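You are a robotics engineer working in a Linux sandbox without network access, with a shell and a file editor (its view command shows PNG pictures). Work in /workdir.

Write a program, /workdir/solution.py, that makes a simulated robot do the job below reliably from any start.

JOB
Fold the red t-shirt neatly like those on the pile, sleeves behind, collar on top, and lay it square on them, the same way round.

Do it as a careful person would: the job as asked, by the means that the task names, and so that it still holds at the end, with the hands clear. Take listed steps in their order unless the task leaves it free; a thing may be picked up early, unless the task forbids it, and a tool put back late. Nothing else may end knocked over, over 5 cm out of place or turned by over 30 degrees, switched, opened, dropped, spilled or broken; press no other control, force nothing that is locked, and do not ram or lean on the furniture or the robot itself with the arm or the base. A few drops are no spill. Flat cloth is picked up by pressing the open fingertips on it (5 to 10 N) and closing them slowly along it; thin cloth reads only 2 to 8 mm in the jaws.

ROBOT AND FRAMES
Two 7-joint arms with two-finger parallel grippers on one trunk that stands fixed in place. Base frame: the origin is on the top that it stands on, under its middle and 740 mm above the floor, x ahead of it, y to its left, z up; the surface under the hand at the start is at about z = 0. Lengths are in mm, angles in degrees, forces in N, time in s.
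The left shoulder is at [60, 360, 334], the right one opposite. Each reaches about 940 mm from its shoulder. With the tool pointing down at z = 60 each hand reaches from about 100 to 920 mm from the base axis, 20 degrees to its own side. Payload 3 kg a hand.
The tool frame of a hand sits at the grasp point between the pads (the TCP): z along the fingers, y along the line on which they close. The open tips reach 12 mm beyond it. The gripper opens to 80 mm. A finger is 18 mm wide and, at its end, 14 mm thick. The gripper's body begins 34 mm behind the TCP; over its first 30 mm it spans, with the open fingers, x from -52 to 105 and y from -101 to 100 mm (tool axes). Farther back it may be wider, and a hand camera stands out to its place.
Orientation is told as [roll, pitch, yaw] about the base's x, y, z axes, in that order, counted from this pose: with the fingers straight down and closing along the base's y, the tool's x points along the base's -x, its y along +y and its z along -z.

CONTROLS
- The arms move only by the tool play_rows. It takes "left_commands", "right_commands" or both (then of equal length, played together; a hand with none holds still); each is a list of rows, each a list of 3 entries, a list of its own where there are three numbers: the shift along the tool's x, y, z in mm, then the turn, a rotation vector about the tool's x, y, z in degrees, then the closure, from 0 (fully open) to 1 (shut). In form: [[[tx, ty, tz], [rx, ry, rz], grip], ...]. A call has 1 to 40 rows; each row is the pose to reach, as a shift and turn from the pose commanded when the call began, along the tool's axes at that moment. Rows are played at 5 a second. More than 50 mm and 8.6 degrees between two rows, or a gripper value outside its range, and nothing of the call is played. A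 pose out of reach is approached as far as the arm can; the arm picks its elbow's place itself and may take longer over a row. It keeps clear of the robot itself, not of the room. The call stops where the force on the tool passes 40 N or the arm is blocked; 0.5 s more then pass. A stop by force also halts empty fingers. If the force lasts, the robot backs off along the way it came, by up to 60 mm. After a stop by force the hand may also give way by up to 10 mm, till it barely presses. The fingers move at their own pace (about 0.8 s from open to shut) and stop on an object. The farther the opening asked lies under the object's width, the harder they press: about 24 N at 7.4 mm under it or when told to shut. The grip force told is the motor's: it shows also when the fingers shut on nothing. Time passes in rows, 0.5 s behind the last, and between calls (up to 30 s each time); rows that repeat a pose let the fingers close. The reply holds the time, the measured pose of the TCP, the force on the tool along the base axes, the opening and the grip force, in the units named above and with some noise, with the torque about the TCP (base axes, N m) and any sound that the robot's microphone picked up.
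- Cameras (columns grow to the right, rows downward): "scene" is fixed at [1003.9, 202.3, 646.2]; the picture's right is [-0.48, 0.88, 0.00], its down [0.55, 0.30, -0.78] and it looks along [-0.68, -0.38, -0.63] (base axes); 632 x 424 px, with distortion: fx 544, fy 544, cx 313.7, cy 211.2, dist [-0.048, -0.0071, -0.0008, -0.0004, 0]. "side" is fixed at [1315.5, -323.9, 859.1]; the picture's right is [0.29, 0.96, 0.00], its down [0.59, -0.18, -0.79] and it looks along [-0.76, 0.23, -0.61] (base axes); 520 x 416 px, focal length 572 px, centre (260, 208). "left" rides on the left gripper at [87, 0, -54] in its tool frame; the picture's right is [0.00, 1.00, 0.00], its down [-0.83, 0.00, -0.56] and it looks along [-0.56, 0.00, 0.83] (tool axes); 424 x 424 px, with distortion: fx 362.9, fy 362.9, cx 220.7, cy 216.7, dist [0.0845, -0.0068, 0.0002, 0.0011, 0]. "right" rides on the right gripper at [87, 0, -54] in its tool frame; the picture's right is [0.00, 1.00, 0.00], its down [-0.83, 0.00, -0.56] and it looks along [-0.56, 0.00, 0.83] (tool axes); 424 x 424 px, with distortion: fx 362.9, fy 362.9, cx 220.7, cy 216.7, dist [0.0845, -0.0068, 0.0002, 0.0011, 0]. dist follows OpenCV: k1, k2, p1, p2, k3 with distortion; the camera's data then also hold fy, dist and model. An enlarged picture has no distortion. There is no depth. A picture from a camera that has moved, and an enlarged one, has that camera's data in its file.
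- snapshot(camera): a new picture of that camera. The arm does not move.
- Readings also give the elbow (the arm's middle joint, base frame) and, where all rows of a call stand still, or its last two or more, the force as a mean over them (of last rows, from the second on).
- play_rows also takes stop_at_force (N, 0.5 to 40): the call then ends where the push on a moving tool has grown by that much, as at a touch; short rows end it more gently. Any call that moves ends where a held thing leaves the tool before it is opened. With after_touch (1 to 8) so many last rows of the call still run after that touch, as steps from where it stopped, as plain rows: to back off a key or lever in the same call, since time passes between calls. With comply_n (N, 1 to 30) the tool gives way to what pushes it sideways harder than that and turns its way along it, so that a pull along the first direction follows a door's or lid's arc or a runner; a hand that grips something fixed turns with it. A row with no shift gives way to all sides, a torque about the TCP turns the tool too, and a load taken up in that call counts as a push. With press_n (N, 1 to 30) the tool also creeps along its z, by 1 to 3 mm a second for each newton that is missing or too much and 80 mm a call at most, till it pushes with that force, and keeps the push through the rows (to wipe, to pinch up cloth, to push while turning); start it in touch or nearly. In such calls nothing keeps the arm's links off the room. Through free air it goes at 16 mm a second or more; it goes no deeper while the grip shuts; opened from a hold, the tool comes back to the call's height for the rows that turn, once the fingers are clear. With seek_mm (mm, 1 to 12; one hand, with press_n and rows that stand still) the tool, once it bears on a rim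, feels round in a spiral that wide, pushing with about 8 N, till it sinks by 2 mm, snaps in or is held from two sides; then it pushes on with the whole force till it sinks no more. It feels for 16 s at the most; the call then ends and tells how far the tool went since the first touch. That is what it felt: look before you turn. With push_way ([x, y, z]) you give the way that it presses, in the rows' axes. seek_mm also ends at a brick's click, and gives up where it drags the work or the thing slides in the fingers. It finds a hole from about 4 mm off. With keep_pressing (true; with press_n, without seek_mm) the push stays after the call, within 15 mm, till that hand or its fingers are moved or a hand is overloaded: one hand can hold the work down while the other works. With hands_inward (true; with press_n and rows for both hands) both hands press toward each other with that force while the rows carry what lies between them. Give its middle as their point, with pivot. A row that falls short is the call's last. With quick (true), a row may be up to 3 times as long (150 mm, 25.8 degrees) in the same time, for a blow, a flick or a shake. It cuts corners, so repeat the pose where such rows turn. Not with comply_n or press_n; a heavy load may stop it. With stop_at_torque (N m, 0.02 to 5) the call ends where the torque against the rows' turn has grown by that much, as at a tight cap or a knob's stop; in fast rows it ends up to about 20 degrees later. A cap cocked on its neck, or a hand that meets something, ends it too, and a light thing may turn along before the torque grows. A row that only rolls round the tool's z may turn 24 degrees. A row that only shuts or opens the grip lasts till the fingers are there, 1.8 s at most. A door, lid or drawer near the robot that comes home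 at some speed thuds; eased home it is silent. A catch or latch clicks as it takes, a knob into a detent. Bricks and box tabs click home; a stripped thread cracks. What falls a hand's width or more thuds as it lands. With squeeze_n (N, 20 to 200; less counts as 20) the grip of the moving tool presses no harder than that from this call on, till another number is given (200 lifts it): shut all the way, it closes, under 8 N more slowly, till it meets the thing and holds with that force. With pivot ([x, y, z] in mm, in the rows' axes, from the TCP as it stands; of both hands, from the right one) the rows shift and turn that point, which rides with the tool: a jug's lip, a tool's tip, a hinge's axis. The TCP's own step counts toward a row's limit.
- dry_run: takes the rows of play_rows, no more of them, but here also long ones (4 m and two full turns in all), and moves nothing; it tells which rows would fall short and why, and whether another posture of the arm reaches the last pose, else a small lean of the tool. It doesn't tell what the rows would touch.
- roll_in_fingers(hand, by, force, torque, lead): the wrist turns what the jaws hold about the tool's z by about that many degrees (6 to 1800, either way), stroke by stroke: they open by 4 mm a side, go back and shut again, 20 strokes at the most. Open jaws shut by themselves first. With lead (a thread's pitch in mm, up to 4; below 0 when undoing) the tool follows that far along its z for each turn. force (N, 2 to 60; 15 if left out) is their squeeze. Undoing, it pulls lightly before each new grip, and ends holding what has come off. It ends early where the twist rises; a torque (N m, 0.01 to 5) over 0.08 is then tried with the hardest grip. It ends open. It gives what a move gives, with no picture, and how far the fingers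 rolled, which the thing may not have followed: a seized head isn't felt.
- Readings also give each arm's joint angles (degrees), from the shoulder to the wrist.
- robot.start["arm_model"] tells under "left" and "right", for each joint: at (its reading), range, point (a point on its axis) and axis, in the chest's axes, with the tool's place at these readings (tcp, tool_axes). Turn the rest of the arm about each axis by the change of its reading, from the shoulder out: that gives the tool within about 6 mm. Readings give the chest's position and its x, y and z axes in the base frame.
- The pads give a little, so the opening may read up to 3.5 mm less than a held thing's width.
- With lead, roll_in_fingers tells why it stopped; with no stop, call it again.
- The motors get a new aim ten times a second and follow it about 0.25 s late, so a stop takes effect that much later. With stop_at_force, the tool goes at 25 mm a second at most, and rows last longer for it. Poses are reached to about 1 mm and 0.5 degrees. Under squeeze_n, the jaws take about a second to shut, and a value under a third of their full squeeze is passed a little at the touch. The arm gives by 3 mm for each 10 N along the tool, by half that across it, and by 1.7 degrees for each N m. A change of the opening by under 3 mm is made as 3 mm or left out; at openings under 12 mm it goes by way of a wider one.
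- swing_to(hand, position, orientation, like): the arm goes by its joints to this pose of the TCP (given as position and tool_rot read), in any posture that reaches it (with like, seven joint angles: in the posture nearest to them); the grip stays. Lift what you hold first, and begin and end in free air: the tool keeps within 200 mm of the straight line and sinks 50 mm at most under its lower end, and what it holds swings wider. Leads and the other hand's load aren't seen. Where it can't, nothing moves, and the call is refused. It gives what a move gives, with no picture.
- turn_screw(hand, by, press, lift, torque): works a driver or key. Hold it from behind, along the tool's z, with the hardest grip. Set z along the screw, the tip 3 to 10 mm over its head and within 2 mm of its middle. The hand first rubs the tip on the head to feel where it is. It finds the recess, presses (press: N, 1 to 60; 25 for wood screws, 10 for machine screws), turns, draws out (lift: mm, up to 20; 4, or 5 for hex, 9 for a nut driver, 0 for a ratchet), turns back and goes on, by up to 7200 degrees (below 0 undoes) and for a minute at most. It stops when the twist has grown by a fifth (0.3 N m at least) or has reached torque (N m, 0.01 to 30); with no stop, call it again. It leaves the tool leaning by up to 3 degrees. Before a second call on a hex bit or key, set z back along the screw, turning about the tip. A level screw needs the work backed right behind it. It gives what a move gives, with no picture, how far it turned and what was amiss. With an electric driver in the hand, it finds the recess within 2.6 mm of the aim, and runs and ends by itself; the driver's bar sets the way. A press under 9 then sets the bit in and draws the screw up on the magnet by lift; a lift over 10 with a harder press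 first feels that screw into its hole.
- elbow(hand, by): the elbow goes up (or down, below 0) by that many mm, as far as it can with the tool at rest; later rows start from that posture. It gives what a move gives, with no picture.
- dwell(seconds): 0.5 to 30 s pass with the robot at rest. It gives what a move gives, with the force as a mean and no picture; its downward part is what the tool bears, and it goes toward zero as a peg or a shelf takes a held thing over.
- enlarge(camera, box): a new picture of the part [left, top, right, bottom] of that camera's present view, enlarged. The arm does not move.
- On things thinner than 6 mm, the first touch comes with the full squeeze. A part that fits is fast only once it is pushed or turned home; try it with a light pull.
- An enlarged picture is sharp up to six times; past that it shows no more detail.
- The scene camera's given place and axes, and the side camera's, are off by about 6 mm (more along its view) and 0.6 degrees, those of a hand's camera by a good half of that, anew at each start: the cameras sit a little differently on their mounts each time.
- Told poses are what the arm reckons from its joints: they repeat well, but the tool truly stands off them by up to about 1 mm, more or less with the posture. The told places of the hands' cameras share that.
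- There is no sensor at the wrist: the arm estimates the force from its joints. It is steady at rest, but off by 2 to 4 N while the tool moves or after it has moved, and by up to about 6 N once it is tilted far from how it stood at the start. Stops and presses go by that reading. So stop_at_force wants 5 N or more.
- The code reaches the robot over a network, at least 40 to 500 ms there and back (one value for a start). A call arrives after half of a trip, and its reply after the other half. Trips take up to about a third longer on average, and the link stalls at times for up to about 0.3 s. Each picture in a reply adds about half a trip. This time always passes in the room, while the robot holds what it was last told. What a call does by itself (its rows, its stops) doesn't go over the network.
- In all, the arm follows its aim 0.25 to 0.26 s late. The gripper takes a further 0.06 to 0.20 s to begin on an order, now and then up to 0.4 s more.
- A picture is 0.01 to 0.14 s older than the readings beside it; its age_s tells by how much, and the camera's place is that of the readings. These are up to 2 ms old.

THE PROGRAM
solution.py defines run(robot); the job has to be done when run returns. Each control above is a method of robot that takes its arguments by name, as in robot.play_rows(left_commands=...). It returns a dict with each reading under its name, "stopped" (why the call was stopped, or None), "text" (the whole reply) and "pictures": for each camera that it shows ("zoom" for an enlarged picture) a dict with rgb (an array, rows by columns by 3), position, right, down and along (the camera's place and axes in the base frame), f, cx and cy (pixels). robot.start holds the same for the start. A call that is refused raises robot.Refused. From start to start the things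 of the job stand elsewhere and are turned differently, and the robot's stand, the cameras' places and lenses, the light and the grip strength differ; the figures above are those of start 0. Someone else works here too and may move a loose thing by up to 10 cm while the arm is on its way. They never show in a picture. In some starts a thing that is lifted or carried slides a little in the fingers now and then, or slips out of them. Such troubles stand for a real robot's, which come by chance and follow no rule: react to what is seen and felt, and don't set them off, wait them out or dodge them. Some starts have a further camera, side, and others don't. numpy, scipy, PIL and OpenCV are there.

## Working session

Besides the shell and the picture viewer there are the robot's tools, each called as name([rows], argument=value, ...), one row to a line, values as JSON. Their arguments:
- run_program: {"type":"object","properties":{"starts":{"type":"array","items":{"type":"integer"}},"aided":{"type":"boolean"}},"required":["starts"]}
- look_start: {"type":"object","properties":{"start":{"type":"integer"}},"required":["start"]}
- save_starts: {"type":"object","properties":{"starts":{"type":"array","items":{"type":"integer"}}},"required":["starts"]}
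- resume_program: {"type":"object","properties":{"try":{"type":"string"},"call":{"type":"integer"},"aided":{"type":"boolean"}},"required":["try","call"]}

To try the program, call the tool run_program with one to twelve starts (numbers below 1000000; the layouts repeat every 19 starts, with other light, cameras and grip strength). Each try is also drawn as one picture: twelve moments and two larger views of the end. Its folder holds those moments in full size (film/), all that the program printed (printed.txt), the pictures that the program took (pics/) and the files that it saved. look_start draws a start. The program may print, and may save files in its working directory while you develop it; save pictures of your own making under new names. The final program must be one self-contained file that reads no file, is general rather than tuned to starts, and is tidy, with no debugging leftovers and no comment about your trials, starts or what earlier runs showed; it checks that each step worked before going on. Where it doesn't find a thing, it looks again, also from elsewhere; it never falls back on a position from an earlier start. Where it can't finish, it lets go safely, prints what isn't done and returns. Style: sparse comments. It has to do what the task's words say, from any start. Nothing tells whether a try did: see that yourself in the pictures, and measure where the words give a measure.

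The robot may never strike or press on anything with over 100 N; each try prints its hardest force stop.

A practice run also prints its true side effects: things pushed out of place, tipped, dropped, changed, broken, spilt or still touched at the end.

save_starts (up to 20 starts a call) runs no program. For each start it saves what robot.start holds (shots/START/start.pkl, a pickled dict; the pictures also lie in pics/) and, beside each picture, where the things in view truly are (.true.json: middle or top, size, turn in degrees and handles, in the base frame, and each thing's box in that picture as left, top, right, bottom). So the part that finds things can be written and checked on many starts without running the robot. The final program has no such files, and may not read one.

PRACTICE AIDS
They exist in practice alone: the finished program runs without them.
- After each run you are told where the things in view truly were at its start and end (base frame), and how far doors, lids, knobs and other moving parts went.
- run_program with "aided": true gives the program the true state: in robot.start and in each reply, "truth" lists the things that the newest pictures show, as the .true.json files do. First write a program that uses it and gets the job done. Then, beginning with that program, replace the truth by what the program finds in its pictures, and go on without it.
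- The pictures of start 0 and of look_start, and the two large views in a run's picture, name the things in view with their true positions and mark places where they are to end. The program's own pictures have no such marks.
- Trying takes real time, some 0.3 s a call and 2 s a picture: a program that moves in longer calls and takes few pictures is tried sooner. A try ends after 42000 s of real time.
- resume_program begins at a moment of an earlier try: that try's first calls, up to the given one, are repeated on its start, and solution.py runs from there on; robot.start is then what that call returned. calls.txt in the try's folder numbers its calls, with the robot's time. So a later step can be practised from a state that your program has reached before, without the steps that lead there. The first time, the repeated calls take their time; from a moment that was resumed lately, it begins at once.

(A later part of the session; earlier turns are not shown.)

run_program(starts=[0,1,2,3,4,5,6,7,8,9,10,11], aided=true)

```text
start 0: the program ran to its end; ended at 283 s after 128 calls; force stops 1, the hardest at 52 N; side effects: none; picture: runs/005_start0/film.png
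truly, at the start (base frame, mm): small red t-shirt middle [596.0, -58.0, 22.0], its own corners (two of the hem, then the upper outer ends) [[541.0, -66.0, 3.0], [601.0, -54.0, 2.0], [610.0, -127.0, 1.0], [586.0, 64.0, 2.0]], the middle of its top edge [650.0, -38.0, 2.0], 22% lying open; folded blue t-shirt middle [618.0, -447.0, 31.0], turned 1.0 degrees; folded green t-shirt middle [615.0, -449.0, 10.0], turned -1.0 degrees; green lead middle [395.0, 328.0, 11.0]; yellow lead middle [395.0, -388.0, 11.0]; red lead middle [395.0, -472.0, 11.0]; lead board middle [365.0, 370.0, 4.0], turned -90.0 degrees; cable board middle [365.0, -430.0, 4.0], turned -90.0 degrees; blue lead middle [395.0, 412.0, 11.0]; green plug middle [274.0, 307.0, 15.0], turned -90.0 degrees; green plug middle [274.0, 349.0, 15.0], turned -90.0 degrees; yellow plug middle [274.0, -367.0, 15.0], turned -90.0 degrees; blue plug middle [272.0, 391.0, 15.0], turned -90.0 degrees; yellow plug middle [274.0, -409.0, 15.0], turned -90.0 degrees
truly, at the end (base frame, mm): small red t-shirt middle [447.0, -48.0, 4.0], its own corners (two of the hem, then the upper outer ends) [[171.0, -46.0, 2.0], [360.0, 214.0, 10.0], [632.0, 66.0, 1.0], [386.0, -294.0, 13.0]], the middle of its top edge [589.0, -158.0, 2.0], 95% lying open; yellow lead middle [395.0, -388.0, 11.0]; cable board middle [365.0, -430.0, 4.0], turned -90.0 degrees; yellow plug middle [274.0, -367.0, 15.0], turned -90.0 degrees; red lead middle [395.0, -472.0, 11.0]; folded blue t-shirt middle [618.0, -447.0, 31.0], turned 1.0 degrees; folded green t-shirt middle [615.0, -449.0, 10.0], turned -1.0 degrees; yellow plug middle [274.0, -409.0, 15.0], turned -90.0 degrees; red plug middle [274.0, -451.0, 15.0], turned -90.0 degrees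; red plug middle [274.0, -493.0, 15.0], turned -90.0 degrees; green lead middle [395.0, 328.0, 11.0]

start 1: the program ran to its end; ended at 310 s after 129 calls; force stops 0; side effects: none; picture: runs/005_start1/film.png
truly, at the start (base frame, mm): small red t-shirt middle [573.0, 31.0, 22.0], its own corners (two of the hem, then the upper outer ends) [[526.0, 1.0, 3.0], [576.0, 37.0, 2.0], [614.0, -26.0, 1.0], [514.0, 139.0, 2.0]], the middle of its top edge [614.0, 72.0, 2.0], 22% lying open; folded blue t-shirt middle [618.0, -347.0, 31.0], turned 1.0 degrees; folded green t-shirt middle [615.0, -349.0, 10.0], turned -1.0 degrees; yellow lead middle [395.0, -288.0, 11.0]; red lead middle [395.0, -372.0, 11.0]; green lead middle [395.0, 428.0, 11.0]; cable board middle [365.0, -330.0, 4.0], turned -90.0 degrees
truly, at the end (base frame, mm): small red t-shirt middle [440.0, 80.0, 4.0], its own corners (two of the hem, then the upper outer ends) [[537.0, 330.0, 2.0], [696.0, 60.0, 2.0], [446.0, -101.0, 1.0], [281.0, 165.0, 1.0]], the middle of its top edge [270.0, -24.0, 2.0], 94% lying open; green lead middle [395.0, 428.0, 11.0]; lead board middle [365.0, 470.0, 4.0], turned -90.0 degrees; blue lead middle [395.0, 512.0, 11.0]; green plug middle [274.0, 407.0, 15.0], turned -90.0 degrees; green plug middle [274.0, 449.0, 15.0], turned -90.0 degrees; blue plug middle [272.0, 491.0, 15.0], turned -90.0 degrees; blue plug middle [272.0, 533.0, 15.0], turned -90.0 degrees; folded blue t-shirt middle [618.0, -350.0, 31.0], turned -1.0 degrees; folded green t-shirt middle [615.0, -349.0, 10.0], turned -1.0 degrees

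start 2: the program crashed; ended at 96 s after 43 calls; force stops 1, the hardest at 50 N; side effects: none; picture: runs/005_start2/film.png
truly, at the start (base frame, mm): small red t-shirt middle [326.0, 18.0, 22.0], its own corners (two of the hem, then the upper outer ends) [[320.0, -37.0, 3.0], [323.0, 25.0, 2.0], [396.0, 15.0, 1.0], [204.0, 39.0, 2.0]], the middle of its top edge [319.0, 76.0, 2.0], 22% lying open; folded blue t-shirt middle [647.0, -268.0, 31.0], turned 46.0 degrees; folded green t-shirt middle [646.0, -272.0, 10.0], turned 44.0 degrees; yellow lead middle [448.0, -384.0, 11.0]; red lead middle [507.0, -443.0, 11.0]; cable board middle [456.0, -435.0, 4.0], turned -45.0 degrees
truly, at the end (base frame, mm): small red t-shirt middle [241.0, -92.0, 14.0], its own corners (two of the hem, then the upper outer ends) [[93.0, -180.0, 2.0], [240.0, -168.0, 4.0], [484.0, -2.0, 1.0], [42.0, -129.0, 1.0]], the middle of its top edge [256.0, -55.0, 5.0], 37% lying open; folded blue t-shirt middle [647.0, -268.0, 31.0], turned 46.0 degrees; folded green t-shirt middle [646.0, -272.0, 10.0], turned 44.0 degrees; yellow lead middle [448.0, -384.0, 11.0]; cable board middle [456.0, -435.0, 4.0], turned -45.0 degrees; red lead middle [507.0, -443.0, 11.0]
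Traceback (most recent call last):
  File "solution.py", line 645, in run
    ok = job.spread(pts, span, 340, 0, np.array([[span / 2 + 10, 10], [160, -340], [-160, -340], [-span / 2 - 10, 10]]))
  File "solution.py", line 544, in spread
    if self.carry(make(frame), shake_at=5, speed=200):
       ~~~~~~~~~~^^^^^^^^^^^^^^^^^^^^^^^^^^^^^^^^^^^^
  File "solution.py", line 512, in carry
    held = self.pinch({h: p[0] for h, p in paths.items()}, gap)
  File "solution.py", line 493, in pinch
    arms.play({h: [changed(p, z=z, gap=gap) for z in (85, 60, 43, 33, 27, 23)] for h, p in poses.items()})
    ~~~~~~~~~^^^^^^^^^^^^^^^^^^^^^^^^^^^^^^^^^^^^^^^^^^^^^^^^^^^^^^^^^^^^^^^^^^^^^^^^^^^^^^^^^^^^^^^^^^^^^
  File "solution.py", line 139, in play
    self.reading = self.robot.play_rows(**commands, **options)
                   ~~~~~~~~~~~~~~~~~~~~^^^^^^^^^^^^^^^^^^^^^^^
  File "solution.py", line 564, in call
    r = getattr(self.r, name)(**kw)
Refused: row 1 steps farther than a row can; nothing moved

start 3: the program ran to its end; ended at 308 s after 122 calls; force stops 0; side effects: none; picture: runs/005_start3/film.png
truly, at the start (base frame, mm): small red t-shirt middle [569.0, -19.0, 22.0], its own corners (two of the hem, then the upper outer ends) [[519.0, -44.0, 3.0], [573.0, -13.0, 2.0], [604.0, -80.0, 1.0], [521.0, 94.0, 2.0]], the middle of its top edge [614.0, 17.0, 2.0], 22% lying open; folded blue t-shirt middle [568.0, -447.0, 31.0], turned 1.0 degrees; yellow lead middle [345.0, -388.0, 11.0]; folded green t-shirt middle [565.0, -449.0, 10.0], turned -1.0 degrees; cable board middle [315.0, -430.0, 4.0], turned -90.0 degrees; red lead middle [345.0, -472.0, 11.0]; yellow plug middle [224.0, -367.0, 15.0], turned -90.0 degrees; green lead middle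 [345.0, 328.0, 11.0]; yellow plug middle [224.0, -409.0, 15.0], turned -90.0 degrees; blue lead middle [345.0, 412.0, 11.0]; red plug middle [224.0, -451.0, 15.0], turned -90.0 degrees; lead board middle [315.0, 370.0, 4.0], turned -90.0 degrees; red plug middle [224.0, -493.0, 15.0], turned -90.0 degrees
truly, at the end (base frame, mm): small red t-shirt middle [482.0, 10.0, 12.0], its own corners (two of the hem, then the upper outer ends) [[406.0, 237.0, 18.0], [463.0, 51.0, 1.0], [634.0, -82.0, 5.0], [292.0, -52.0, 4.0]], the middle of its top edge [532.0, -135.0, 2.0], 47% lying open; green lead middle [345.0, 328.0, 11.0]; lead board middle [315.0, 370.0, 4.0], turned -90.0 degrees; blue lead middle [345.0, 412.0, 11.0]; green plug middle [224.0, 307.0, 15.0], turned -90.0 degrees; green plug middle [224.0, 349.0, 15.0], turned -90.0 degrees; blue plug middle [222.0, 391.0, 15.0], turned -90.0 degrees; blue plug middle [222.0, 433.0, 15.0], turned -90.0 degrees; folded blue t-shirt middle [568.0, -447.0, 31.0], turned 1.0 degrees; folded green t-shirt middle [565.0, -449.0, 10.0], turned -1.0 degrees; yellow lead middle [345.0, -388.0, 11.0]

start 4: the program ran to its end; ended at 276 s after 124 calls; force stops 0; side effects: none; picture: runs/005_start4/film.png
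truly, at the start (base frame, mm): small red t-shirt middle [557.0, -6.0, 22.0], its own corners (two of the hem, then the upper outer ends) [[502.0, -11.0, 3.0], [563.0, -2.0, 2.0], [567.0, -76.0, 1.0], [555.0, 117.0, 2.0]], the middle of its top edge [612.0, 11.0, 2.0], 22% lying open; green lead middle [395.0, 378.0, 11.0]; yellow lead middle [395.0, -338.0, 11.0]; lead board middle [365.0, 420.0, 4.0], turned -90.0 degrees; blue lead middle [395.0, 462.0, 11.0]; folded blue t-shirt middle [618.0, -397.0, 31.0], turned 1.0 degrees; green plug middle [274.0, 357.0, 15.0], turned -90.0 degrees; cable board middle [365.0, -380.0, 4.0], turned -90.0 degrees; folded green t-shirt middle [615.0, -399.0, 10.0], turned -1.0 degrees; yellow plug middle [274.0, -317.0, 15.0], turned -90.0 degrees; red lead middle [395.0, -422.0, 11.0]; green plug middle [274.0, 399.0, 15.0], turned -90.0 degrees; yellow plug middle [274.0, -359.0, 15.0], turned -90.0 degrees; blue plug middle [272.0, 441.0, 15.0], turned -90.0 degrees
truly, at the end (base frame, mm): small red t-shirt middle [525.0, -114.0, 12.0], its own corners (two of the hem, then the upper outer ends) [[435.0, -57.0, 14.0], [590.0, 7.0, 2.0], [386.0, -227.0, 1.0], [677.0, -257.0, 16.0]], the middle of its top edge [479.0, -241.0, 21.0], 44% lying open; folded blue t-shirt middle [618.0, -397.0, 31.0], turned 1.0 degrees; folded green t-shirt middle [615.0, -399.0, 10.0], turned -1.0 degrees; blue lead middle [395.0, 462.0, 11.0]; lead board middle [365.0, 420.0, 4.0], turned -90.0 degrees; green lead middle [395.0, 378.0, 11.0]; blue plug middle [272.0, 483.0, 15.0], turned -90.0 degrees; blue plug middle [272.0, 441.0, 15.0], turned -90.0 degrees; green plug middle [274.0, 399.0, 15.0], turned -90.0 degrees; yellow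 lead middle [395.0, -338.0, 11.0]; green plug middle [274.0, 357.0, 15.0], turned -90.0 degrees; red lead middle [395.0, -422.0, 11.0]; cable board middle [365.0, -380.0, 4.0], turned -90.0 degrees; yellow plug middle [274.0, -317.0, 15.0], turned -90.0 degrees; yellow plug middle [274.0, -359.0, 15.0], turned -90.0 degrees

start 5: the program ran to its end; ended at 300 s after 124 calls; force stops 0; side effects: none; picture: runs/005_start5/film.png
truly, at the start (base frame, mm): small red t-shirt middle [584.0, 42.0, 22.0], its own corners (two of the hem, then the upper outer ends) [[534.0, 18.0, 3.0], [588.0, 48.0, 2.0], [617.0, -20.0, 1.0], [538.0, 156.0, 2.0]], the middle of its top edge [629.0, 78.0, 2.0], 22% lying open; folded blue t-shirt middle [568.0, -397.0, 31.0], turned 1.0 degrees; folded green t-shirt middle [565.0, -399.0, 10.0], turned -1.0 degrees; green lead middle [345.0, 378.0, 11.0]; lead board middle [315.0, 420.0, 4.0], turned -90.0 degrees; blue lead middle [345.0, 462.0, 11.0]; yellow lead middle [345.0, -338.0, 11.0]; green plug middle [224.0, 357.0, 15.0], turned -90.0 degrees; green plug middle [224.0, 399.0, 15.0], turned -90.0 degrees; red lead middle [345.0, -422.0, 11.0]; blue plug middle [222.0, 441.0, 15.0], turned -90.0 degrees; cable board middle [315.0, -380.0, 4.0], turned -90.0 degrees
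truly, at the end (base frame, mm): small red t-shirt middle [436.0, 3.0, 4.0], its own corners (two of the hem, then the upper outer ends) [[243.0, -183.0, 2.0], [204.0, 128.0, 2.0], [512.0, 187.0, 1.0], [551.0, -145.0, 1.0]], the middle of its top edge [632.0, 29.0, 2.0], 92% lying open; yellow plug middle [224.0, -317.0, 15.0], turned -90.0 degrees; yellow lead middle [345.0, -338.0, 11.0]; yellow plug middle [224.0, -359.0, 15.0], turned -90.0 degrees; cable board middle [315.0, -380.0, 4.0], turned -90.0 degrees; red plug middle [224.0, -401.0, 15.0], turned -90.0 degrees; green plug middle [224.0, 357.0, 15.0], turned -90.0 degrees; red lead middle [345.0, -422.0, 11.0]; red plug middle [224.0, -443.0, 15.0], turned -90.0 degrees; green plug middle [224.0, 399.0, 15.0], turned -90.0 degrees; green lead middle [345.0, 378.0, 11.0]; lead board middle [315.0, 420.0, 4.0], turned -90.0 degrees; blue plug middle [222.0, 441.0, 15.0], turned -90.0 degrees; blue lead middle [345.0, 462.0, 11.0]; blue plug middle [222.0, 483.0, 15.0], turned -90.0 degrees; folded blue t-shirt middle [568.0, -397.0, 31.0], turned 1.0 degrees

start 6: the program crashed; ended at 278 s after 120 calls; force stops 0; side effects: none; picture: runs/005_start6/film.png
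truly, at the start (base frame, mm): small red t-shirt middle [547.0, -208.0, 22.0], its own corners (two of the hem, then the upper outer ends) [[501.0, -239.0, 3.0], [550.0, -202.0, 2.0], [590.0, -264.0, 1.0], [485.0, -102.0, 2.0]], the middle of its top edge [587.0, -166.0, 2.0], 22% lying open; folded blue t-shirt middle [568.0, -547.0, 31.0], turned 1.0 degrees; folded green t-shirt middle [565.0, -549.0, 10.0], turned -1.0 degrees; yellow lead middle [345.0, -488.0, 11.0]; green lead middle [345.0, 228.0, 11.0]
truly, at the end (base frame, mm): small red t-shirt middle [451.0, -71.0, 4.0], its own corners (two of the hem, then the upper outer ends) [[181.0, -134.0, 2.0], [311.0, 162.0, 5.0], [626.0, 106.0, 1.0], [443.0, -319.0, 3.0]], the middle of its top edge [633.0, -146.0, 2.0], 97% lying open; yellow lead middle [345.0, -488.0, 11.0]; folded blue t-shirt middle [568.0, -547.0, 31.0], turned 1.0 degrees; folded green t-shirt middle [565.0, -549.0, 10.0], turned -1.0 degrees; red lead middle [345.0, -572.0, 11.0]; cable board middle [315.0, -530.0, 4.0], turned -90.0 degrees
Traceback (most recent call last):
  File "solution.py", line 657, in run
    job.carry(side_fold(fit, side, W), 28, 120)
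    ~~~~~~~~~^^^^^^^^^^^^^^^^^^^^^^^^^^^^^^^^^^
  File "solution.py", line 512, in carry
    held = self.pinch({h: p[0] for h, p in paths.items()}, gap)
  File "solution.py", line 493, in pinch
    arms.play({h: [changed(p, z=z, gap=gap) for z in (85, 60, 43, 33, 27, 23)] for h, p in poses.items()})
    ~~~~~~~~~^^^^^^^^^^^^^^^^^^^^^^^^^^^^^^^^^^^^^^^^^^^^^^^^^^^^^^^^^^^^^^^^^^^^^^^^^^^^^^^^^^^^^^^^^^^^^
  File "solution.py", line 139, in play
    self.reading = self.robot.play_rows(**commands, **options)
                   ~~~~~~~~~~~~~~~~~~~~^^^^^^^^^^^^^^^^^^^^^^^
  File "solution.py", line 564, in call
    r = getattr(self.r, name)(**kw)
Refused: row 1 steps farther than a row can; nothing moved

start 7: the program ran to its end; ended at 268 s after 124 calls; force stops 0; side effects: none; picture: runs/005_start7/film.png
truly, at the start (base frame, mm): small red t-shirt middle [585.0, -89.0, 22.0], its own corners (two of the hem, then the upper outer ends) [[531.0, -103.0, 3.0], [590.0, -85.0, 2.0], [605.0, -157.0, 1.0], [564.0, 32.0, 2.0]], the middle of its top edge [636.0, -64.0, 2.0], 22% lying open; yellow lead middle [395.0, -488.0, 11.0]; yellow plug middle [274.0, -467.0, 15.0], turned -90.0 degrees; cable board middle [365.0, -530.0, 4.0], turned -90.0 degrees; green lead middle [395.0, 228.0, 11.0]; red lead middle [395.0, -572.0, 11.0]; yellow plug middle [274.0, -509.0, 15.0], turned -90.0 degrees; folded blue t-shirt middle [621.0, -550.0, 31.0], turned 3.0 degrees; red plug middle [274.0, -551.0, 15.0], turned -90.0 degrees; folded green t-shirt middle [617.0, -551.0, 10.0], turned 0.0 degrees; lead board middle [365.0, 270.0, 4.0], turned -90.0 degrees; blue lead middle [395.0, 312.0, 11.0]; red plug middle [274.0, -593.0, 15.0], turned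 -90.0 degrees; green plug middle [274.0, 207.0, 15.0], turned -90.0 degrees
truly, at the end (base frame, mm): small red t-shirt middle [526.0, -3.0, 15.0], its own corners (two of the hem, then the upper outer ends) [[334.0, -35.0, 4.0], [457.0, 38.0, 1.0], [685.0, 127.0, 16.0], [358.0, -121.0, 2.0]], the middle of its top edge [484.0, 62.0, 6.0], 37% lying open; yellow lead middle [395.0, -488.0, 11.0]; red lead middle [395.0, -572.0, 11.0]; cable board middle [365.0, -530.0, 4.0], turned -90.0 degrees; yellow plug middle [274.0, -509.0, 15.0], turned -90.0 degrees; yellow plug middle [274.0, -467.0, 15.0], turned -90.0 degrees; red plug middle [274.0, -551.0, 15.0], turned -90.0 degrees; folded blue t-shirt middle [621.0, -550.0, 31.0], turned 3.0 degrees; red plug middle [274.0, -593.0, 15.0], turned -90.0 degrees; folded green t-shirt middle [617.0, -551.0, 10.0], turned 0.0 degrees; green lead middle [395.0, 228.0, 11.0]; blue lead middle [395.0, 312.0, 11.0]; lead board middle [365.0, 270.0, 4.0], turned -90.0 degrees; green plug middle [274.0, 207.0, 15.0], turned -90.0 degrees

start 8: the program crashed; ended at 168 s after 79 calls; force stops 0; side effects: none; picture: runs/005_start8/film.png
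truly, at the start (base frame, mm): small red t-shirt middle [547.0, -96.0, 22.0], its own corners (two of the hem, then the upper outer ends) [[494.0, -114.0, 3.0], [551.0, -90.0, 2.0], [573.0, -160.0, 1.0], [514.0, 23.0, 2.0]], the middle of its top edge [596.0, -65.0, 2.0], 22% lying open; yellow lead middle [395.0, -488.0, 11.0]; folded blue t-shirt middle [619.0, -557.0, 31.0], turned 1.0 degrees; cable board middle [365.0, -530.0, 4.0], turned -90.0 degrees; red lead middle [395.0, -572.0, 11.0]; folded green t-shirt middle [616.0, -558.0, 10.0], turned -1.0 degrees; green lead middle [395.0, 228.0, 11.0]; lead board middle [365.0, 270.0, 4.0], turned -90.0 degrees; blue lead middle [395.0, 312.0, 11.0]
truly, at the end (base frame, mm): small red t-shirt middle [478.0, -43.0, 4.0], its own corners (two of the hem, then the upper outer ends) [[289.0, -247.0, 2.0], [239.0, 61.0, 11.0], [576.0, 116.0, 18.0], [629.0, -168.0, 20.0]], the middle of its top edge [670.0, -5.0, 2.0], 87% lying open; green plug middle [274.0, 207.0, 15.0], turned -90.0 degrees; green plug middle [274.0, 249.0, 15.0], turned -90.0 degrees; green lead middle [395.0, 228.0, 11.0]; lead board middle [365.0, 270.0, 4.0], turned -90.0 degrees; blue plug middle [272.0, 291.0, 15.0], turned -90.0 degrees; yellow lead middle [395.0, -488.0, 11.0]; blue lead middle [395.0, 312.0, 11.0]; blue plug middle [272.0, 333.0, 15.0], turned -90.0 degrees; cable board middle [365.0, -530.0, 4.0], turned -90.0 degrees
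Traceback (most recent call last):
  File "solution.py", line 650, in run
    ok = job.hang_out(q, heading(inward) + 90 * (fails % 2), 32 + 10 * fails, 450 if job.held_at is None else 520)
  File "solution.py", line 537, in hang_out
    if self.carry(make(frame), gap, shake_at=2):
       ~~~~~~~~~~^^^^^^^^^^^^^^^^^^^^^^^^^^^^^^
  File "solution.py", line 512, in carry
    held = self.pinch({h: p[0] for h, p in paths.items()}, gap)
  File "solution.py", line 493, in pinch
    arms.play({h: [changed(p, z=z, gap=gap) for z in (85, 60, 43, 33, 27, 23)] for h, p in poses.items()})
    ~~~~~~~~~^^^^^^^^^^^^^^^^^^^^^^^^^^^^^^^^^^^^^^^^^^^^^^^^^^^^^^^^^^^^^^^^^^^^^^^^^^^^^^^^^^^^^^^^^^^^^
  File "solution.py", line 139, in play
    self.reading = self.robot.play_rows(**commands, **options)
                   ~~~~~~~~~~~~~~~~~~~~^^^^^^^^^^^^^^^^^^^^^^^
  File "solution.py", line 564, in call
    r = getattr(self.r, name)(**kw)
Refused: row 1 steps farther than a row can; nothing moved

start 9: the program crashed; ended at 134 s after 65 calls; force stops 1, the hardest at 53 N; side effects: none; picture: runs/005_start9/film.png
truly, at the start (base frame, mm): small red t-shirt middle [582.0, -169.0, 22.0], its own corners (two of the hem, then the upper outer ends) [[533.0, -195.0, 3.0], [586.0, -163.0, 2.0], [618.0, -230.0, 1.0], [533.0, -56.0, 2.0]], the middle of its top edge [626.0, -132.0, 2.0], 22% lying open; folded blue t-shirt middle [621.0, -556.0, 31.0], turned 0.0 degrees; yellow lead middle [395.0, -488.0, 11.0]; folded green t-shirt middle [618.0, -557.0, 10.0], turned -3.0 degrees; green lead middle [395.0, 228.0, 11.0]; cable board middle [365.0, -530.0, 4.0], turned -90.0 degrees; red lead middle [395.0, -572.0, 11.0]; blue lead middle [395.0, 312.0,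 11.0]; yellow plug middle [274.0, -467.0, 15.0], turned -90.0 degrees; lead board middle [365.0, 270.0, 4.0], turned -90.0 degrees; yellow plug middle [274.0, -509.0, 15.0], turned -90.0 degrees
truly, at the end (base frame, mm): small red t-shirt middle [484.0, -63.0, 4.0], its own corners (two of the hem, then the upper outer ends) [[287.0, -249.0, 6.0], [242.0, 67.0, 6.0], [564.0, 129.0, 1.0], [597.0, -208.0, 1.0]], the middle of its top edge [681.0, -43.0, 2.0], 96% lying open; green plug middle [274.0, 207.0, 15.0], turned -90.0 degrees; green plug middle [274.0, 249.0, 15.0], turned -90.0 degrees; green lead middle [395.0, 228.0, 11.0]; lead board middle [365.0, 270.0, 4.0], turned -90.0 degrees; yellow plug middle [274.0, -467.0, 15.0], turned -90.0 degrees; blue plug middle [272.0, 291.0, 15.0], turned -90.0 degrees; yellow lead middle [395.0, -488.0, 11.0]; blue lead middle [395.0, 312.0, 11.0]; yellow plug middle [274.0, -509.0, 15.0], turned -90.0 degrees; blue plug middle [272.0, 333.0, 15.0], turned -90.0 degrees; cable board middle [365.0, -530.0, 4.0], turned -90.0 degrees; red plug middle [274.0, -551.0, 15.0], turned -90.0 degrees; red lead middle [395.0, -572.0, 11.0]; red plug middle [274.0, -593.0, 15.0], turned -90.0 degrees
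Traceback (most recent call last):
  File "solution.py", line 650, in run
    ok = job.hang_out(q, heading(inward) + 90 * (fails % 2), 32 + 10 * fails, 450 if job.held_at is None else 520)
  File "solution.py", line 537, in hang_out
    if self.carry(make(frame), gap, shake_at=2):
       ~~~~~~~~~~^^^^^^^^^^^^^^^^^^^^^^^^^^^^^^
  File "solution.py", line 512, in carry
    held = self.pinch({h: p[0] for h, p in paths.items()}, gap)
  File "solution.py", line 493, in pinch
    arms.play({h: [changed(p, z=z, gap=gap) for z in (85, 60, 43, 33, 27, 23)] for h, p in poses.items()})
    ~~~~~~~~~^^^^^^^^^^^^^^^^^^^^^^^^^^^^^^^^^^^^^^^^^^^^^^^^^^^^^^^^^^^^^^^^^^^^^^^^^^^^^^^^^^^^^^^^^^^^^
  File "solution.py", line 139, in play
    self.reading = self.robot.play_rows(**commands, **options)
                   ~~~~~~~~~~~~~~~~~~~~^^^^^^^^^^^^^^^^^^^^^^^
  File "solution.py", line 564, in call
    r = getattr(self.r, name)(**kw)
Refused: row 1 steps farther than a row can; nothing moved

start 10: the program ran to its end; ended at 207 s after 114 calls; force stops 0; side effects: none; picture: runs/005_start10/film.png
truly, at the start (base frame, mm): small red t-shirt middle [337.0, 8.0, 22.0], its own corners (two of the hem, then the upper outer ends) [[335.0, -47.0, 3.0], [333.0, 15.0, 2.0], [407.0, 11.0, 1.0], [214.0, 20.0, 2.0]], the middle of its top edge [325.0, 65.0, 2.0], 22% lying open; folded blue t-shirt middle [659.0, -278.0, 31.0], turned 47.0 degrees; folded green t-shirt middle [658.0, -282.0, 10.0], turned 44.0 degrees; yellow lead middle [448.0, -384.0, 11.0]; red lead middle [507.0, -443.0, 11.0]; cable board middle [456.0, -435.0, 4.0], turned -45.0 degrees; yellow plug middle [348.0, -454.0, 15.0], turned -45.0 degrees; yellow plug middle [377.0, -484.0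, 15.0], turned -45.0 degrees; red plug middle [407.0, -514.0, 15.0], turned -45.0 degrees; red plug middle [437.0, -543.0, 15.0], turned -45.0 degrees
truly, at the end (base frame, mm): small red t-shirt middle [502.0, -63.0, 16.0], its own corners (two of the hem, then the upper outer ends) [[631.0, -103.0, 11.0], [567.0, -86.0, 2.0], [407.0, 18.0, 1.0], [594.0, -134.0, 3.0]], the middle of its top edge [416.0, 0.0, 11.0], 31% lying open; folded blue t-shirt middle [665.0, -289.0, 31.0], turned 40.0 degrees; folded green t-shirt middle [661.0, -284.0, 10.0], turned 42.0 degrees; red plug middle [407.0, -514.0, 15.0], turned -45.0 degrees; red plug middle [437.0, -543.0, 15.0], turned -45.0 degrees; yellow plug middle [377.0, -484.0, 15.0], turned -45.0 degrees; yellow plug middle [348.0, -454.0, 15.0], turned -45.0 degrees; cable board middle [456.0, -435.0, 4.0], turned -45.0 degrees; red lead middle [507.0, -443.0, 11.0]; yellow lead middle [448.0, -384.0, 11.0]

start 11: the program ran to its end; ended at 229 s after 112 calls; force stops 0; side effects: none; picture: runs/005_start11/film.png
truly, at the start (base frame, mm): small red t-shirt middle [576.0, -29.0, 22.0], its own corners (two of the hem, then the upper outer ends) [[529.0, -58.0, 3.0], [579.0, -23.0, 2.0], [616.0, -86.0, 1.0], [518.0, 80.0, 2.0]], the middle of its top edge [617.0, 12.0, 2.0], 22% lying open; folded blue t-shirt middle [618.0, -397.0, 31.0], turned 1.0 degrees; green lead middle [395.0, 378.0, 11.0]; folded green t-shirt middle [615.0, -399.0, 10.0], turned -1.0 degrees; lead board middle [365.0, 420.0, 4.0], turned -90.0 degrees; blue lead middle [395.0, 462.0, 11.0]; yellow lead middle [395.0, -338.0, 11.0]
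truly, at the end (base frame, mm): small red t-shirt middle [345.0, -4.0, 8.0], its own corners (two of the hem, then the upper outer ends) [[308.0, -2.0, 21.0], [313.0, 272.0, 6.0], [382.0, -65.0, 28.0], [311.0, -236.0, 6.0]], the middle of its top edge [438.0, -141.0, 6.0], 54% lying open; yellow plug middle [274.0, -317.0, 15.0], turned -90.0 degrees; green plug middle [274.0, 357.0, 15.0], turned -90.0 degrees; yellow plug middle [274.0, -359.0, 15.0], turned -90.0 degrees; yellow lead middle [395.0, -338.0, 11.0]; green lead middle [395.0, 378.0, 11.0]; green plug middle [274.0, 399.0, 15.0], turned -90.0 degrees; cable board middle [365.0, -380.0, 4.0], turned -90.0 degrees; red plug middle [274.0, -401.0, 15.0], turned -90.0 degrees; lead board middle [365.0, 420.0, 4.0], turned -90.0 degrees; blue plug middle [272.0, 441.0, 15.0], turned -90.0 degrees; red lead middle [395.0, -422.0, 11.0]; blue lead middle [395.0, 462.0, 11.0]; red plug middle [274.0, -443.0, 15.0], turned -90.0 degrees; folded blue t-shirt middle [618.0, -397.0, 31.0], turned 1.0 degrees; folded green t-shirt middle [615.0, -399.0, 10.0], turned -1.0 degrees
```

```bash
cd /workdir; ls; ls runs; wc -l src/*.py w/*.py
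```

```text
pics
runs
shots
solution.py
src
start0
w
002_start0
003_start0
003_start1
003_start3
003_start4
004_start0
004_start1
004_start11
004_start12
004_start14
004_start15
004_start16
004_start19
004_start23
004_start3
004_start4
004_start5
005_start0
005_start1
005_start10
005_start11
005_start2
005_start3
005_start4
005_start5
005_start6
005_start7
005_start8
005_start9
   59 src/base.py
   48 src/dbg.py
   68 src/exp.py
  185 src/p1_motion.py
   93 src/p2_vision.py
   70 src/p3_shirt.py
   97 src/p4_plan.py
  101 src/p5_job.py
   36 src/vis.py
   15 w/col.py
   16 w/lib.py
   42 w/mock.py
   13 w/mont.py
   14 w/sheet.py
   15 w/tfit.py
   21 w/tplan.py
  893 total
```

```bash
cd /workdir; cat src/p1_motion.py src/p2_vision.py
```

```text
"""Spreads the red t-shirt, folds it like those on the pile and lays it on them."""
import itertools

import cv2
import numpy as np
from scipy import ndimage
from scipy.spatial import cKDTree
from scipy.spatial.transform import Rotation

# A pose is (x, y, z, yaw, pitch, roll, opening) in mm and degrees.
X, Y, Z, YAW, PITCH, ROLL, GAP = range(7)
HANDS = ("left", "right")
SIDE = {"left": 1, "right": -1}
OTHER = {"left": "right", "right": "left"}
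SHOULDER = {h: np.array([60.0, 360.0 * SIDE[h], 334.0]) for h in HANDS}
PARK = {h: np.array([430.0, 500.0 * SIDE[h], 260.0, -25.0 * SIDE[h], 0, 0, 80]) for h in HANDS}
UPPER_ARM, FOREARM, WRIST_OFFSET, TOOL_LENGTH = 326.6, 392.8, 88.0, 207.0
HOVER = 105.0
EMPTY_GAP = 1.5


class Failed(Exception):
    pass


def unit(v):
    v = np.asarray(v, float)
    return v / (np.linalg.norm(v, axis=-1, keepdims=True) + 1e-9)


def length(v):
    return np.linalg.norm(v, axis=-1)


def heading(v):
    v = np.asarray(v)
    return np.degrees(np.arctan2(v[..., 1], v[..., 0]))


def way(angle):
    return np.stack([np.cos(np.radians(angle)), np.sin(np.radians(angle))], -1)


def wrap(angle, period=360.0):
    return (angle + period / 2) % period - period / 2


def axes(poses):
    angles = poses[..., [ROLL, PITCH, YAW]]
    turned = Rotation.from_euler("xyz", angles.reshape(-1, 3), degrees=True).as_matrix()
    return turned.reshape(angles.shape + (3,)) * [-1, 1, -1]


def easy_yaw(hand, poses):
    """The yaw at which the last joint is in the middle of its range."""
    return heading(poses[..., :2] - SHOULDER[hand][:2]) - 45 * SIDE[hand]


def arm_model(hand, poses):
    """Balls that cover the arm, their radii, and the arm's margin (mm) to its own limits."""
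    shoulder, tcp = SHOULDER[hand], poses[..., :3]
    tx, ty, tz = np.moveaxis(axes(poses), -1, 0)
    top = tcp - TOOL_LENGTH * tz
    elbow = shoulder + [0, 0, 300]
    for _ in range(2):
        back = elbow - top
        wrist = top + WRIST_OFFSET * unit(back - (back * tz).sum(-1, keepdims=True) * tz)
        reach = length(wrist - shoulder)[..., None]
        out = (wrist - shoulder) / reach
        along = np.clip((UPPER_ARM ** 2 - FOREARM ** 2 + reach ** 2) / (2 * reach), -UPPER_ARM, UPPER_ARM)
        elbow = shoulder + along * out + np.sqrt(UPPER_ARM ** 2 - along ** 2) * unit([0, 0, 1] - out[..., 2:] * out)
    palm = tcp - 65 * tz
    balls = np.stack([elbow, (2 * elbow + wrist) / 3, (elbow + 2 * wrist) / 3, wrist, top, tcp - 135 * tz,
                      palm, palm + 68 * ty, palm - 68 * ty, palm + 90 * tx], -2)
    radii = np.array([85, 80, 80, 85, 58, 58, 54, 38, 38, 30])
    posts = [length(balls[..., 3:, :2] - at) - radii[3:] - radius
             for at, radius in (([0, 0], 30), (SHOULDER["left"][:2], 85), (SHOULDER["right"][:2], 85))]
    margin = np.min([reach[..., 0] - 220, 705 - reach[..., 0], length((wrist - shoulder)[..., :2]) - 140,
                     3 * (158 - abs(poses[..., YAW] - easy_yaw(hand, poses))), np.min(posts, axis=(0, -1))], axis=0)
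    return balls, radii, margin


def room(poses):
    """Margin (mm) of simultaneous hand poses to the arms' limits and to each other."""
    models = [arm_model(h, p) for h, p in poses.items()]
    margin = np.min([m[2] for m in models], axis=0)
    if len(models) == 2:
        (a, radii, _), (b, _, _) = models
        gaps = length(a[..., :, None, :] - b[..., None, :, :]) - radii - radii[:, None]
        margin = np.minimum(margin, gaps.min((-1, -2)))
    return margin


def sweep(hand, start, end, steps=12):
    """Poses from start to end that swing round the shoulder, never closer to it than the ends."""
    share = np.linspace(0, 1, steps + 1)[1:]
    start, end = np.broadcast_arrays(start, end)
    poses = start[..., None, :] + share[:, None] * (end - start)[..., None, :]
    a, b = (p[..., None, :2] - SHOULDER[hand][:2] for p in (start, end))
    radius = length(a) + share * (length(b) - length(a))
    poses[..., :2] = SHOULDER[hand][:2] + radius[..., None] * way(heading(a) + share * (heading(b) - heading(a)))
    return poses


def changed(pose, **values):
    pose = np.array(pose, float)
    for name, value in values.items():
        pose[..., ("x", "y", "z", "yaw", "pitch", "roll", "gap").index(name)] = value
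    return pose


class Arms:
    def __init__(self, robot):
        self.robot, self.reading = robot, robot.start
        self.pose = {}
        for h in HANDS:
            pose = self.measured(h)
            pose[YAW] = easy_yaw(h, pose) + wrap(pose[YAW] - easy_yaw(h, pose))
            self.pose[h] = pose

    def measured(self, hand):
        r = self.reading
        return np.array([*r[hand + "_position"], *r[hand + "_tool_rot"][::-1], r[hand + "_grip_width"]], float)

    def holds(self, hand):
        return self.reading[hand + "_grip_width"] > EMPTY_GAP

    def play(self, rows, **options):
        """Plays one pose a row; tells whether all of them were reached."""
        count = len(next(iter(rows.values())))
        for part in np.array_split(np.arange(count), -(-count // 40)):
            commands = {}
            for h in rows:
                poses, frame = np.asarray(rows[h])[part], axes(self.pose[h])
                shifts = (poses[:, :3] - self.pose[h][:3]) @ frame
                turns = Rotation.from_matrix(frame.T @ axes(poses)).as_rotvec(degrees=True)
                grips = np.clip(1 - poses[:, GAP] / 80, 0, 1)
                commands[h + "_commands"] = [list(row) for row in zip(shifts.tolist(), turns.tolist(), grips.tolist())]
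            self.reading = self.robot.play_rows(**commands, **options)
            reached = not self.reading["stopped"]
            for h in rows:
                aim, now = np.array(rows[h][part[-1]], float), self.measured(h)
                off = wrap(now[YAW:GAP] - aim[YAW:GAP])
                if self.reading["stopped"] or abs(off).max() > 1.5:
                    aim[YAW:GAP] += off
                if "press_n" not in options and (length(now[:3] - aim[:3]) > 12 or abs(off).max() > 6):
                    reached = False
                aim[:3] = now[:3]
                self.pose[h] = aim
            if not reached:
                return False
        return True

    def timed(self, paths, speed):
        """Rows along the paths, easing in and out, at about that speed (mm/s) at most."""
        paths = {h: np.vstack([self.pose[h], p]) for h, p in paths.items()}
        steps = np.array([np.diff(p, axis=0) for p in paths.values()])
        turning = abs(steps[..., YAW]) + length(steps[..., PITCH:GAP])
        cost = np.maximum(length(steps[..., :3]) / (speed / 5), turning / 8.2).max(0) + 1e-6
        at = np.r_[0, np.cumsum(cost)]
        pace = np.r_[0.5, np.ones(max(0, int(np.ceil(at[-1] - 1.4)))), 0.65, 0.25]
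        times = np.cumsum(pace) / pace.sum() * at[-1]
        return {h: np.stack([np.interp(times, at, column) for column in p.T], 1) for h, p in paths.items()}

    def follow(self, paths, speed=235):
        return self.play(self.timed(paths, speed))

    def travel(self, goals):
        """Takes the empty hands to the goals, parking one that has none, in an order that keeps them apart."""
        low = {h: [changed(p, z=HOVER)] for h, p in self.pose.items() if p[Z] < HOVER - 10}
        if low:
            self.follow(low)
        goals = {h: goals.get(h, PARK[h]) for h in HANDS}
        routes = [[goals]]
        for h in HANDS:
            routes += [[{**goals, h: self.pose[h]}, goals], [{**goals, h: PARK[h]}, goals],
                       [{**self.pose, h: PARK[h]}, {**goals, h: PARK[h]}, goals]]
        best = None
        for route in routes:
            stops = [self.pose] + route
            paths = {h: np.vstack([sweep(h, a[h], b[h]) for a, b in zip(stops, route)]) for h in HANDS}
            score = min(room(paths).min(), 25) - 5 * len(route)
            if best is None or score > best[0]:
                best = score, paths
        return self.follow(best[1])


# Pictures are redrawn as seen from straight above, on a grid over the table.
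CELL = 2.0
ORIGIN = np.array([-200.0, -900.0])
GRID = np.dstack(np.mgrid[0:600, 0:900]) * CELL + ORIGIN


def project(picture, points):
    rays = np.asarray(points, float) - picture["position"]
    depth = rays @ picture["along"]
    depth = np.where(depth > 1, depth, np.nan)
    x, y = rays @ picture["right"] / depth, rays @ picture["down"] / depth
    k1, k2, p1, p2, k3 = picture.get("dist", np.zeros(5))
    r = np.where(x * x + y * y < 1.5, x * x + y * y, np.nan)
    x, y = x * k + 2 * p1 * x * y + p2 * (r + 2 * x * x), y * k + p1 * (r + 2 * y * y) + 2 * p2 * x * y
    return np.stack([picture["f"] * x + picture["cx"], picture.get("fy", picture["f"]) * y + picture["cy"]], -1)


def sample(layer, points, outside=0.0):
    cells = np.moveaxis((np.asarray(points, float)[..., None, :2] - ORIGIN) / CELL, -1, 0)
    return ndimage.map_coordinates(np.asarray(layer, np.float32), cells, order=1, cval=outside)[..., 0]


def morph(mask, operation, size):
    cells = int(size / CELL) | 1
    disc = cv2.getStructuringElement(cv2.MORPH_ELLIPSE, (cells, cells))
    return cv2.morphologyEx(mask.astype(np.uint8), operation, disc) > 0


def largest(mask):
    labels, count = ndimage.label(mask)
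    return labels == 1 + np.argmax(np.bincount(labels.ravel())[1:]) if count else mask


def depth_in(mask):
    """Distance (mm) to the mask's border, negative outside."""
    inside, outside = (cv2.distanceTransform(m.astype(np.uint8), cv2.DIST_L2, 5) for m in (mask, ~mask))
    return np.where(mask, inside - 0.5, 0.5 - outside) * CELL


def area(mask):
    return mask.sum() * CELL ** 2


def resampled(polygon, spacing):
    closed = np.vstack([polygon, polygon[:1]])
    at = np.r_[0, np.cumsum(length(np.diff(closed, axis=0)))]
    count = int(at[-1] / spacing)
    marks = (np.arange(count) + 0.5) * at[-1] / count
    points = np.stack([np.interp(marks, at, column) for column in closed.T], 1)
    tangents = unit(np.roll(points, -1, 0) - np.roll(points, 1, 0))
    sense = np.sign(cv2.contourArea(points.astype(np.float32), True))
    return points, sense * tangents[:, ::-1] * [1, -1]


def outline(mask, spacing=4.0):
    """Points along the mask's border and their outward normals."""
    contours, _ = cv2.findContours(mask.astype(np.uint8), cv2.RETR_EXTERNAL, cv2.CHAIN_APPROX_NONE)
    border = max(contours, key=len)[:, 0, ::-1] * CELL + ORIGIN
    points, normals = resampled(ndimage.gaussian_filter1d(border, 1.5, axis=0, mode="wrap"), spacing)
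    return points + normals * CELL / 2, normals


class View:
    """A picture mapped onto a level plane, and the things told apart in it by colour."""

    def __init__(self, picture, height=4.0, from_hand=True):
        self.picture = picture
        rgb = np.ascontiguousarray(picture["rgb"])
        pixels = project(picture, np.dstack([GRID, np.full(GRID.shape[:2], height)]))
        u, v = np.moveaxis(np.nan_to_num(pixels, nan=-9).astype(np.float32) - 0.5, -1, 0)
        self.rgb = cv2.remap(rgb, u, v, cv2.INTER_LINEAR)
        u, v = u / (rgb.shape[1] - 1), v / (rgb.shape[0] - 1)
        self.seen = (u > 0) & (u < 1) & (v > 0) & (v < 1)
        if from_hand:
            self.seen &= (v < 0.71) | (abs(u - 0.5) < 0.27)  # the open fingers hide the lower corners
        r, g, b = np.moveaxis(np.log(cv2.GaussianBlur(self.rgb.astype(np.float32), (0, 0), 0.6) + 6), -1, 0)
        self.warm, self.yellow, self.light = r - g, g - b, g
        self.red = self.seen & (self.warm - self.yellow > 0.27) & (self.warm > 0.4)
        cloth = largest(morph(self.red, cv2.MORPH_OPEN, 10))
        self.shirt = ndimage.binary_fill_holes(self.red & morph(cloth, cv2.MORPH_DILATE, 10))

    def shows_all(self, mask):
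        return area(mask) > 8000 and self.seen[morph(mask, cv2.MORPH_DILATE, 10)].all()

    def wood(self):
        return self.seen & ~self.red & (self.warm + self.yellow > 0.43)

    def pile(self):
        cool = self.seen & (self.warm < -0.04)
        return ndimage.binary_fill_holes(largest(morph(cool, cv2.MORPH_OPEN, 22)))
```

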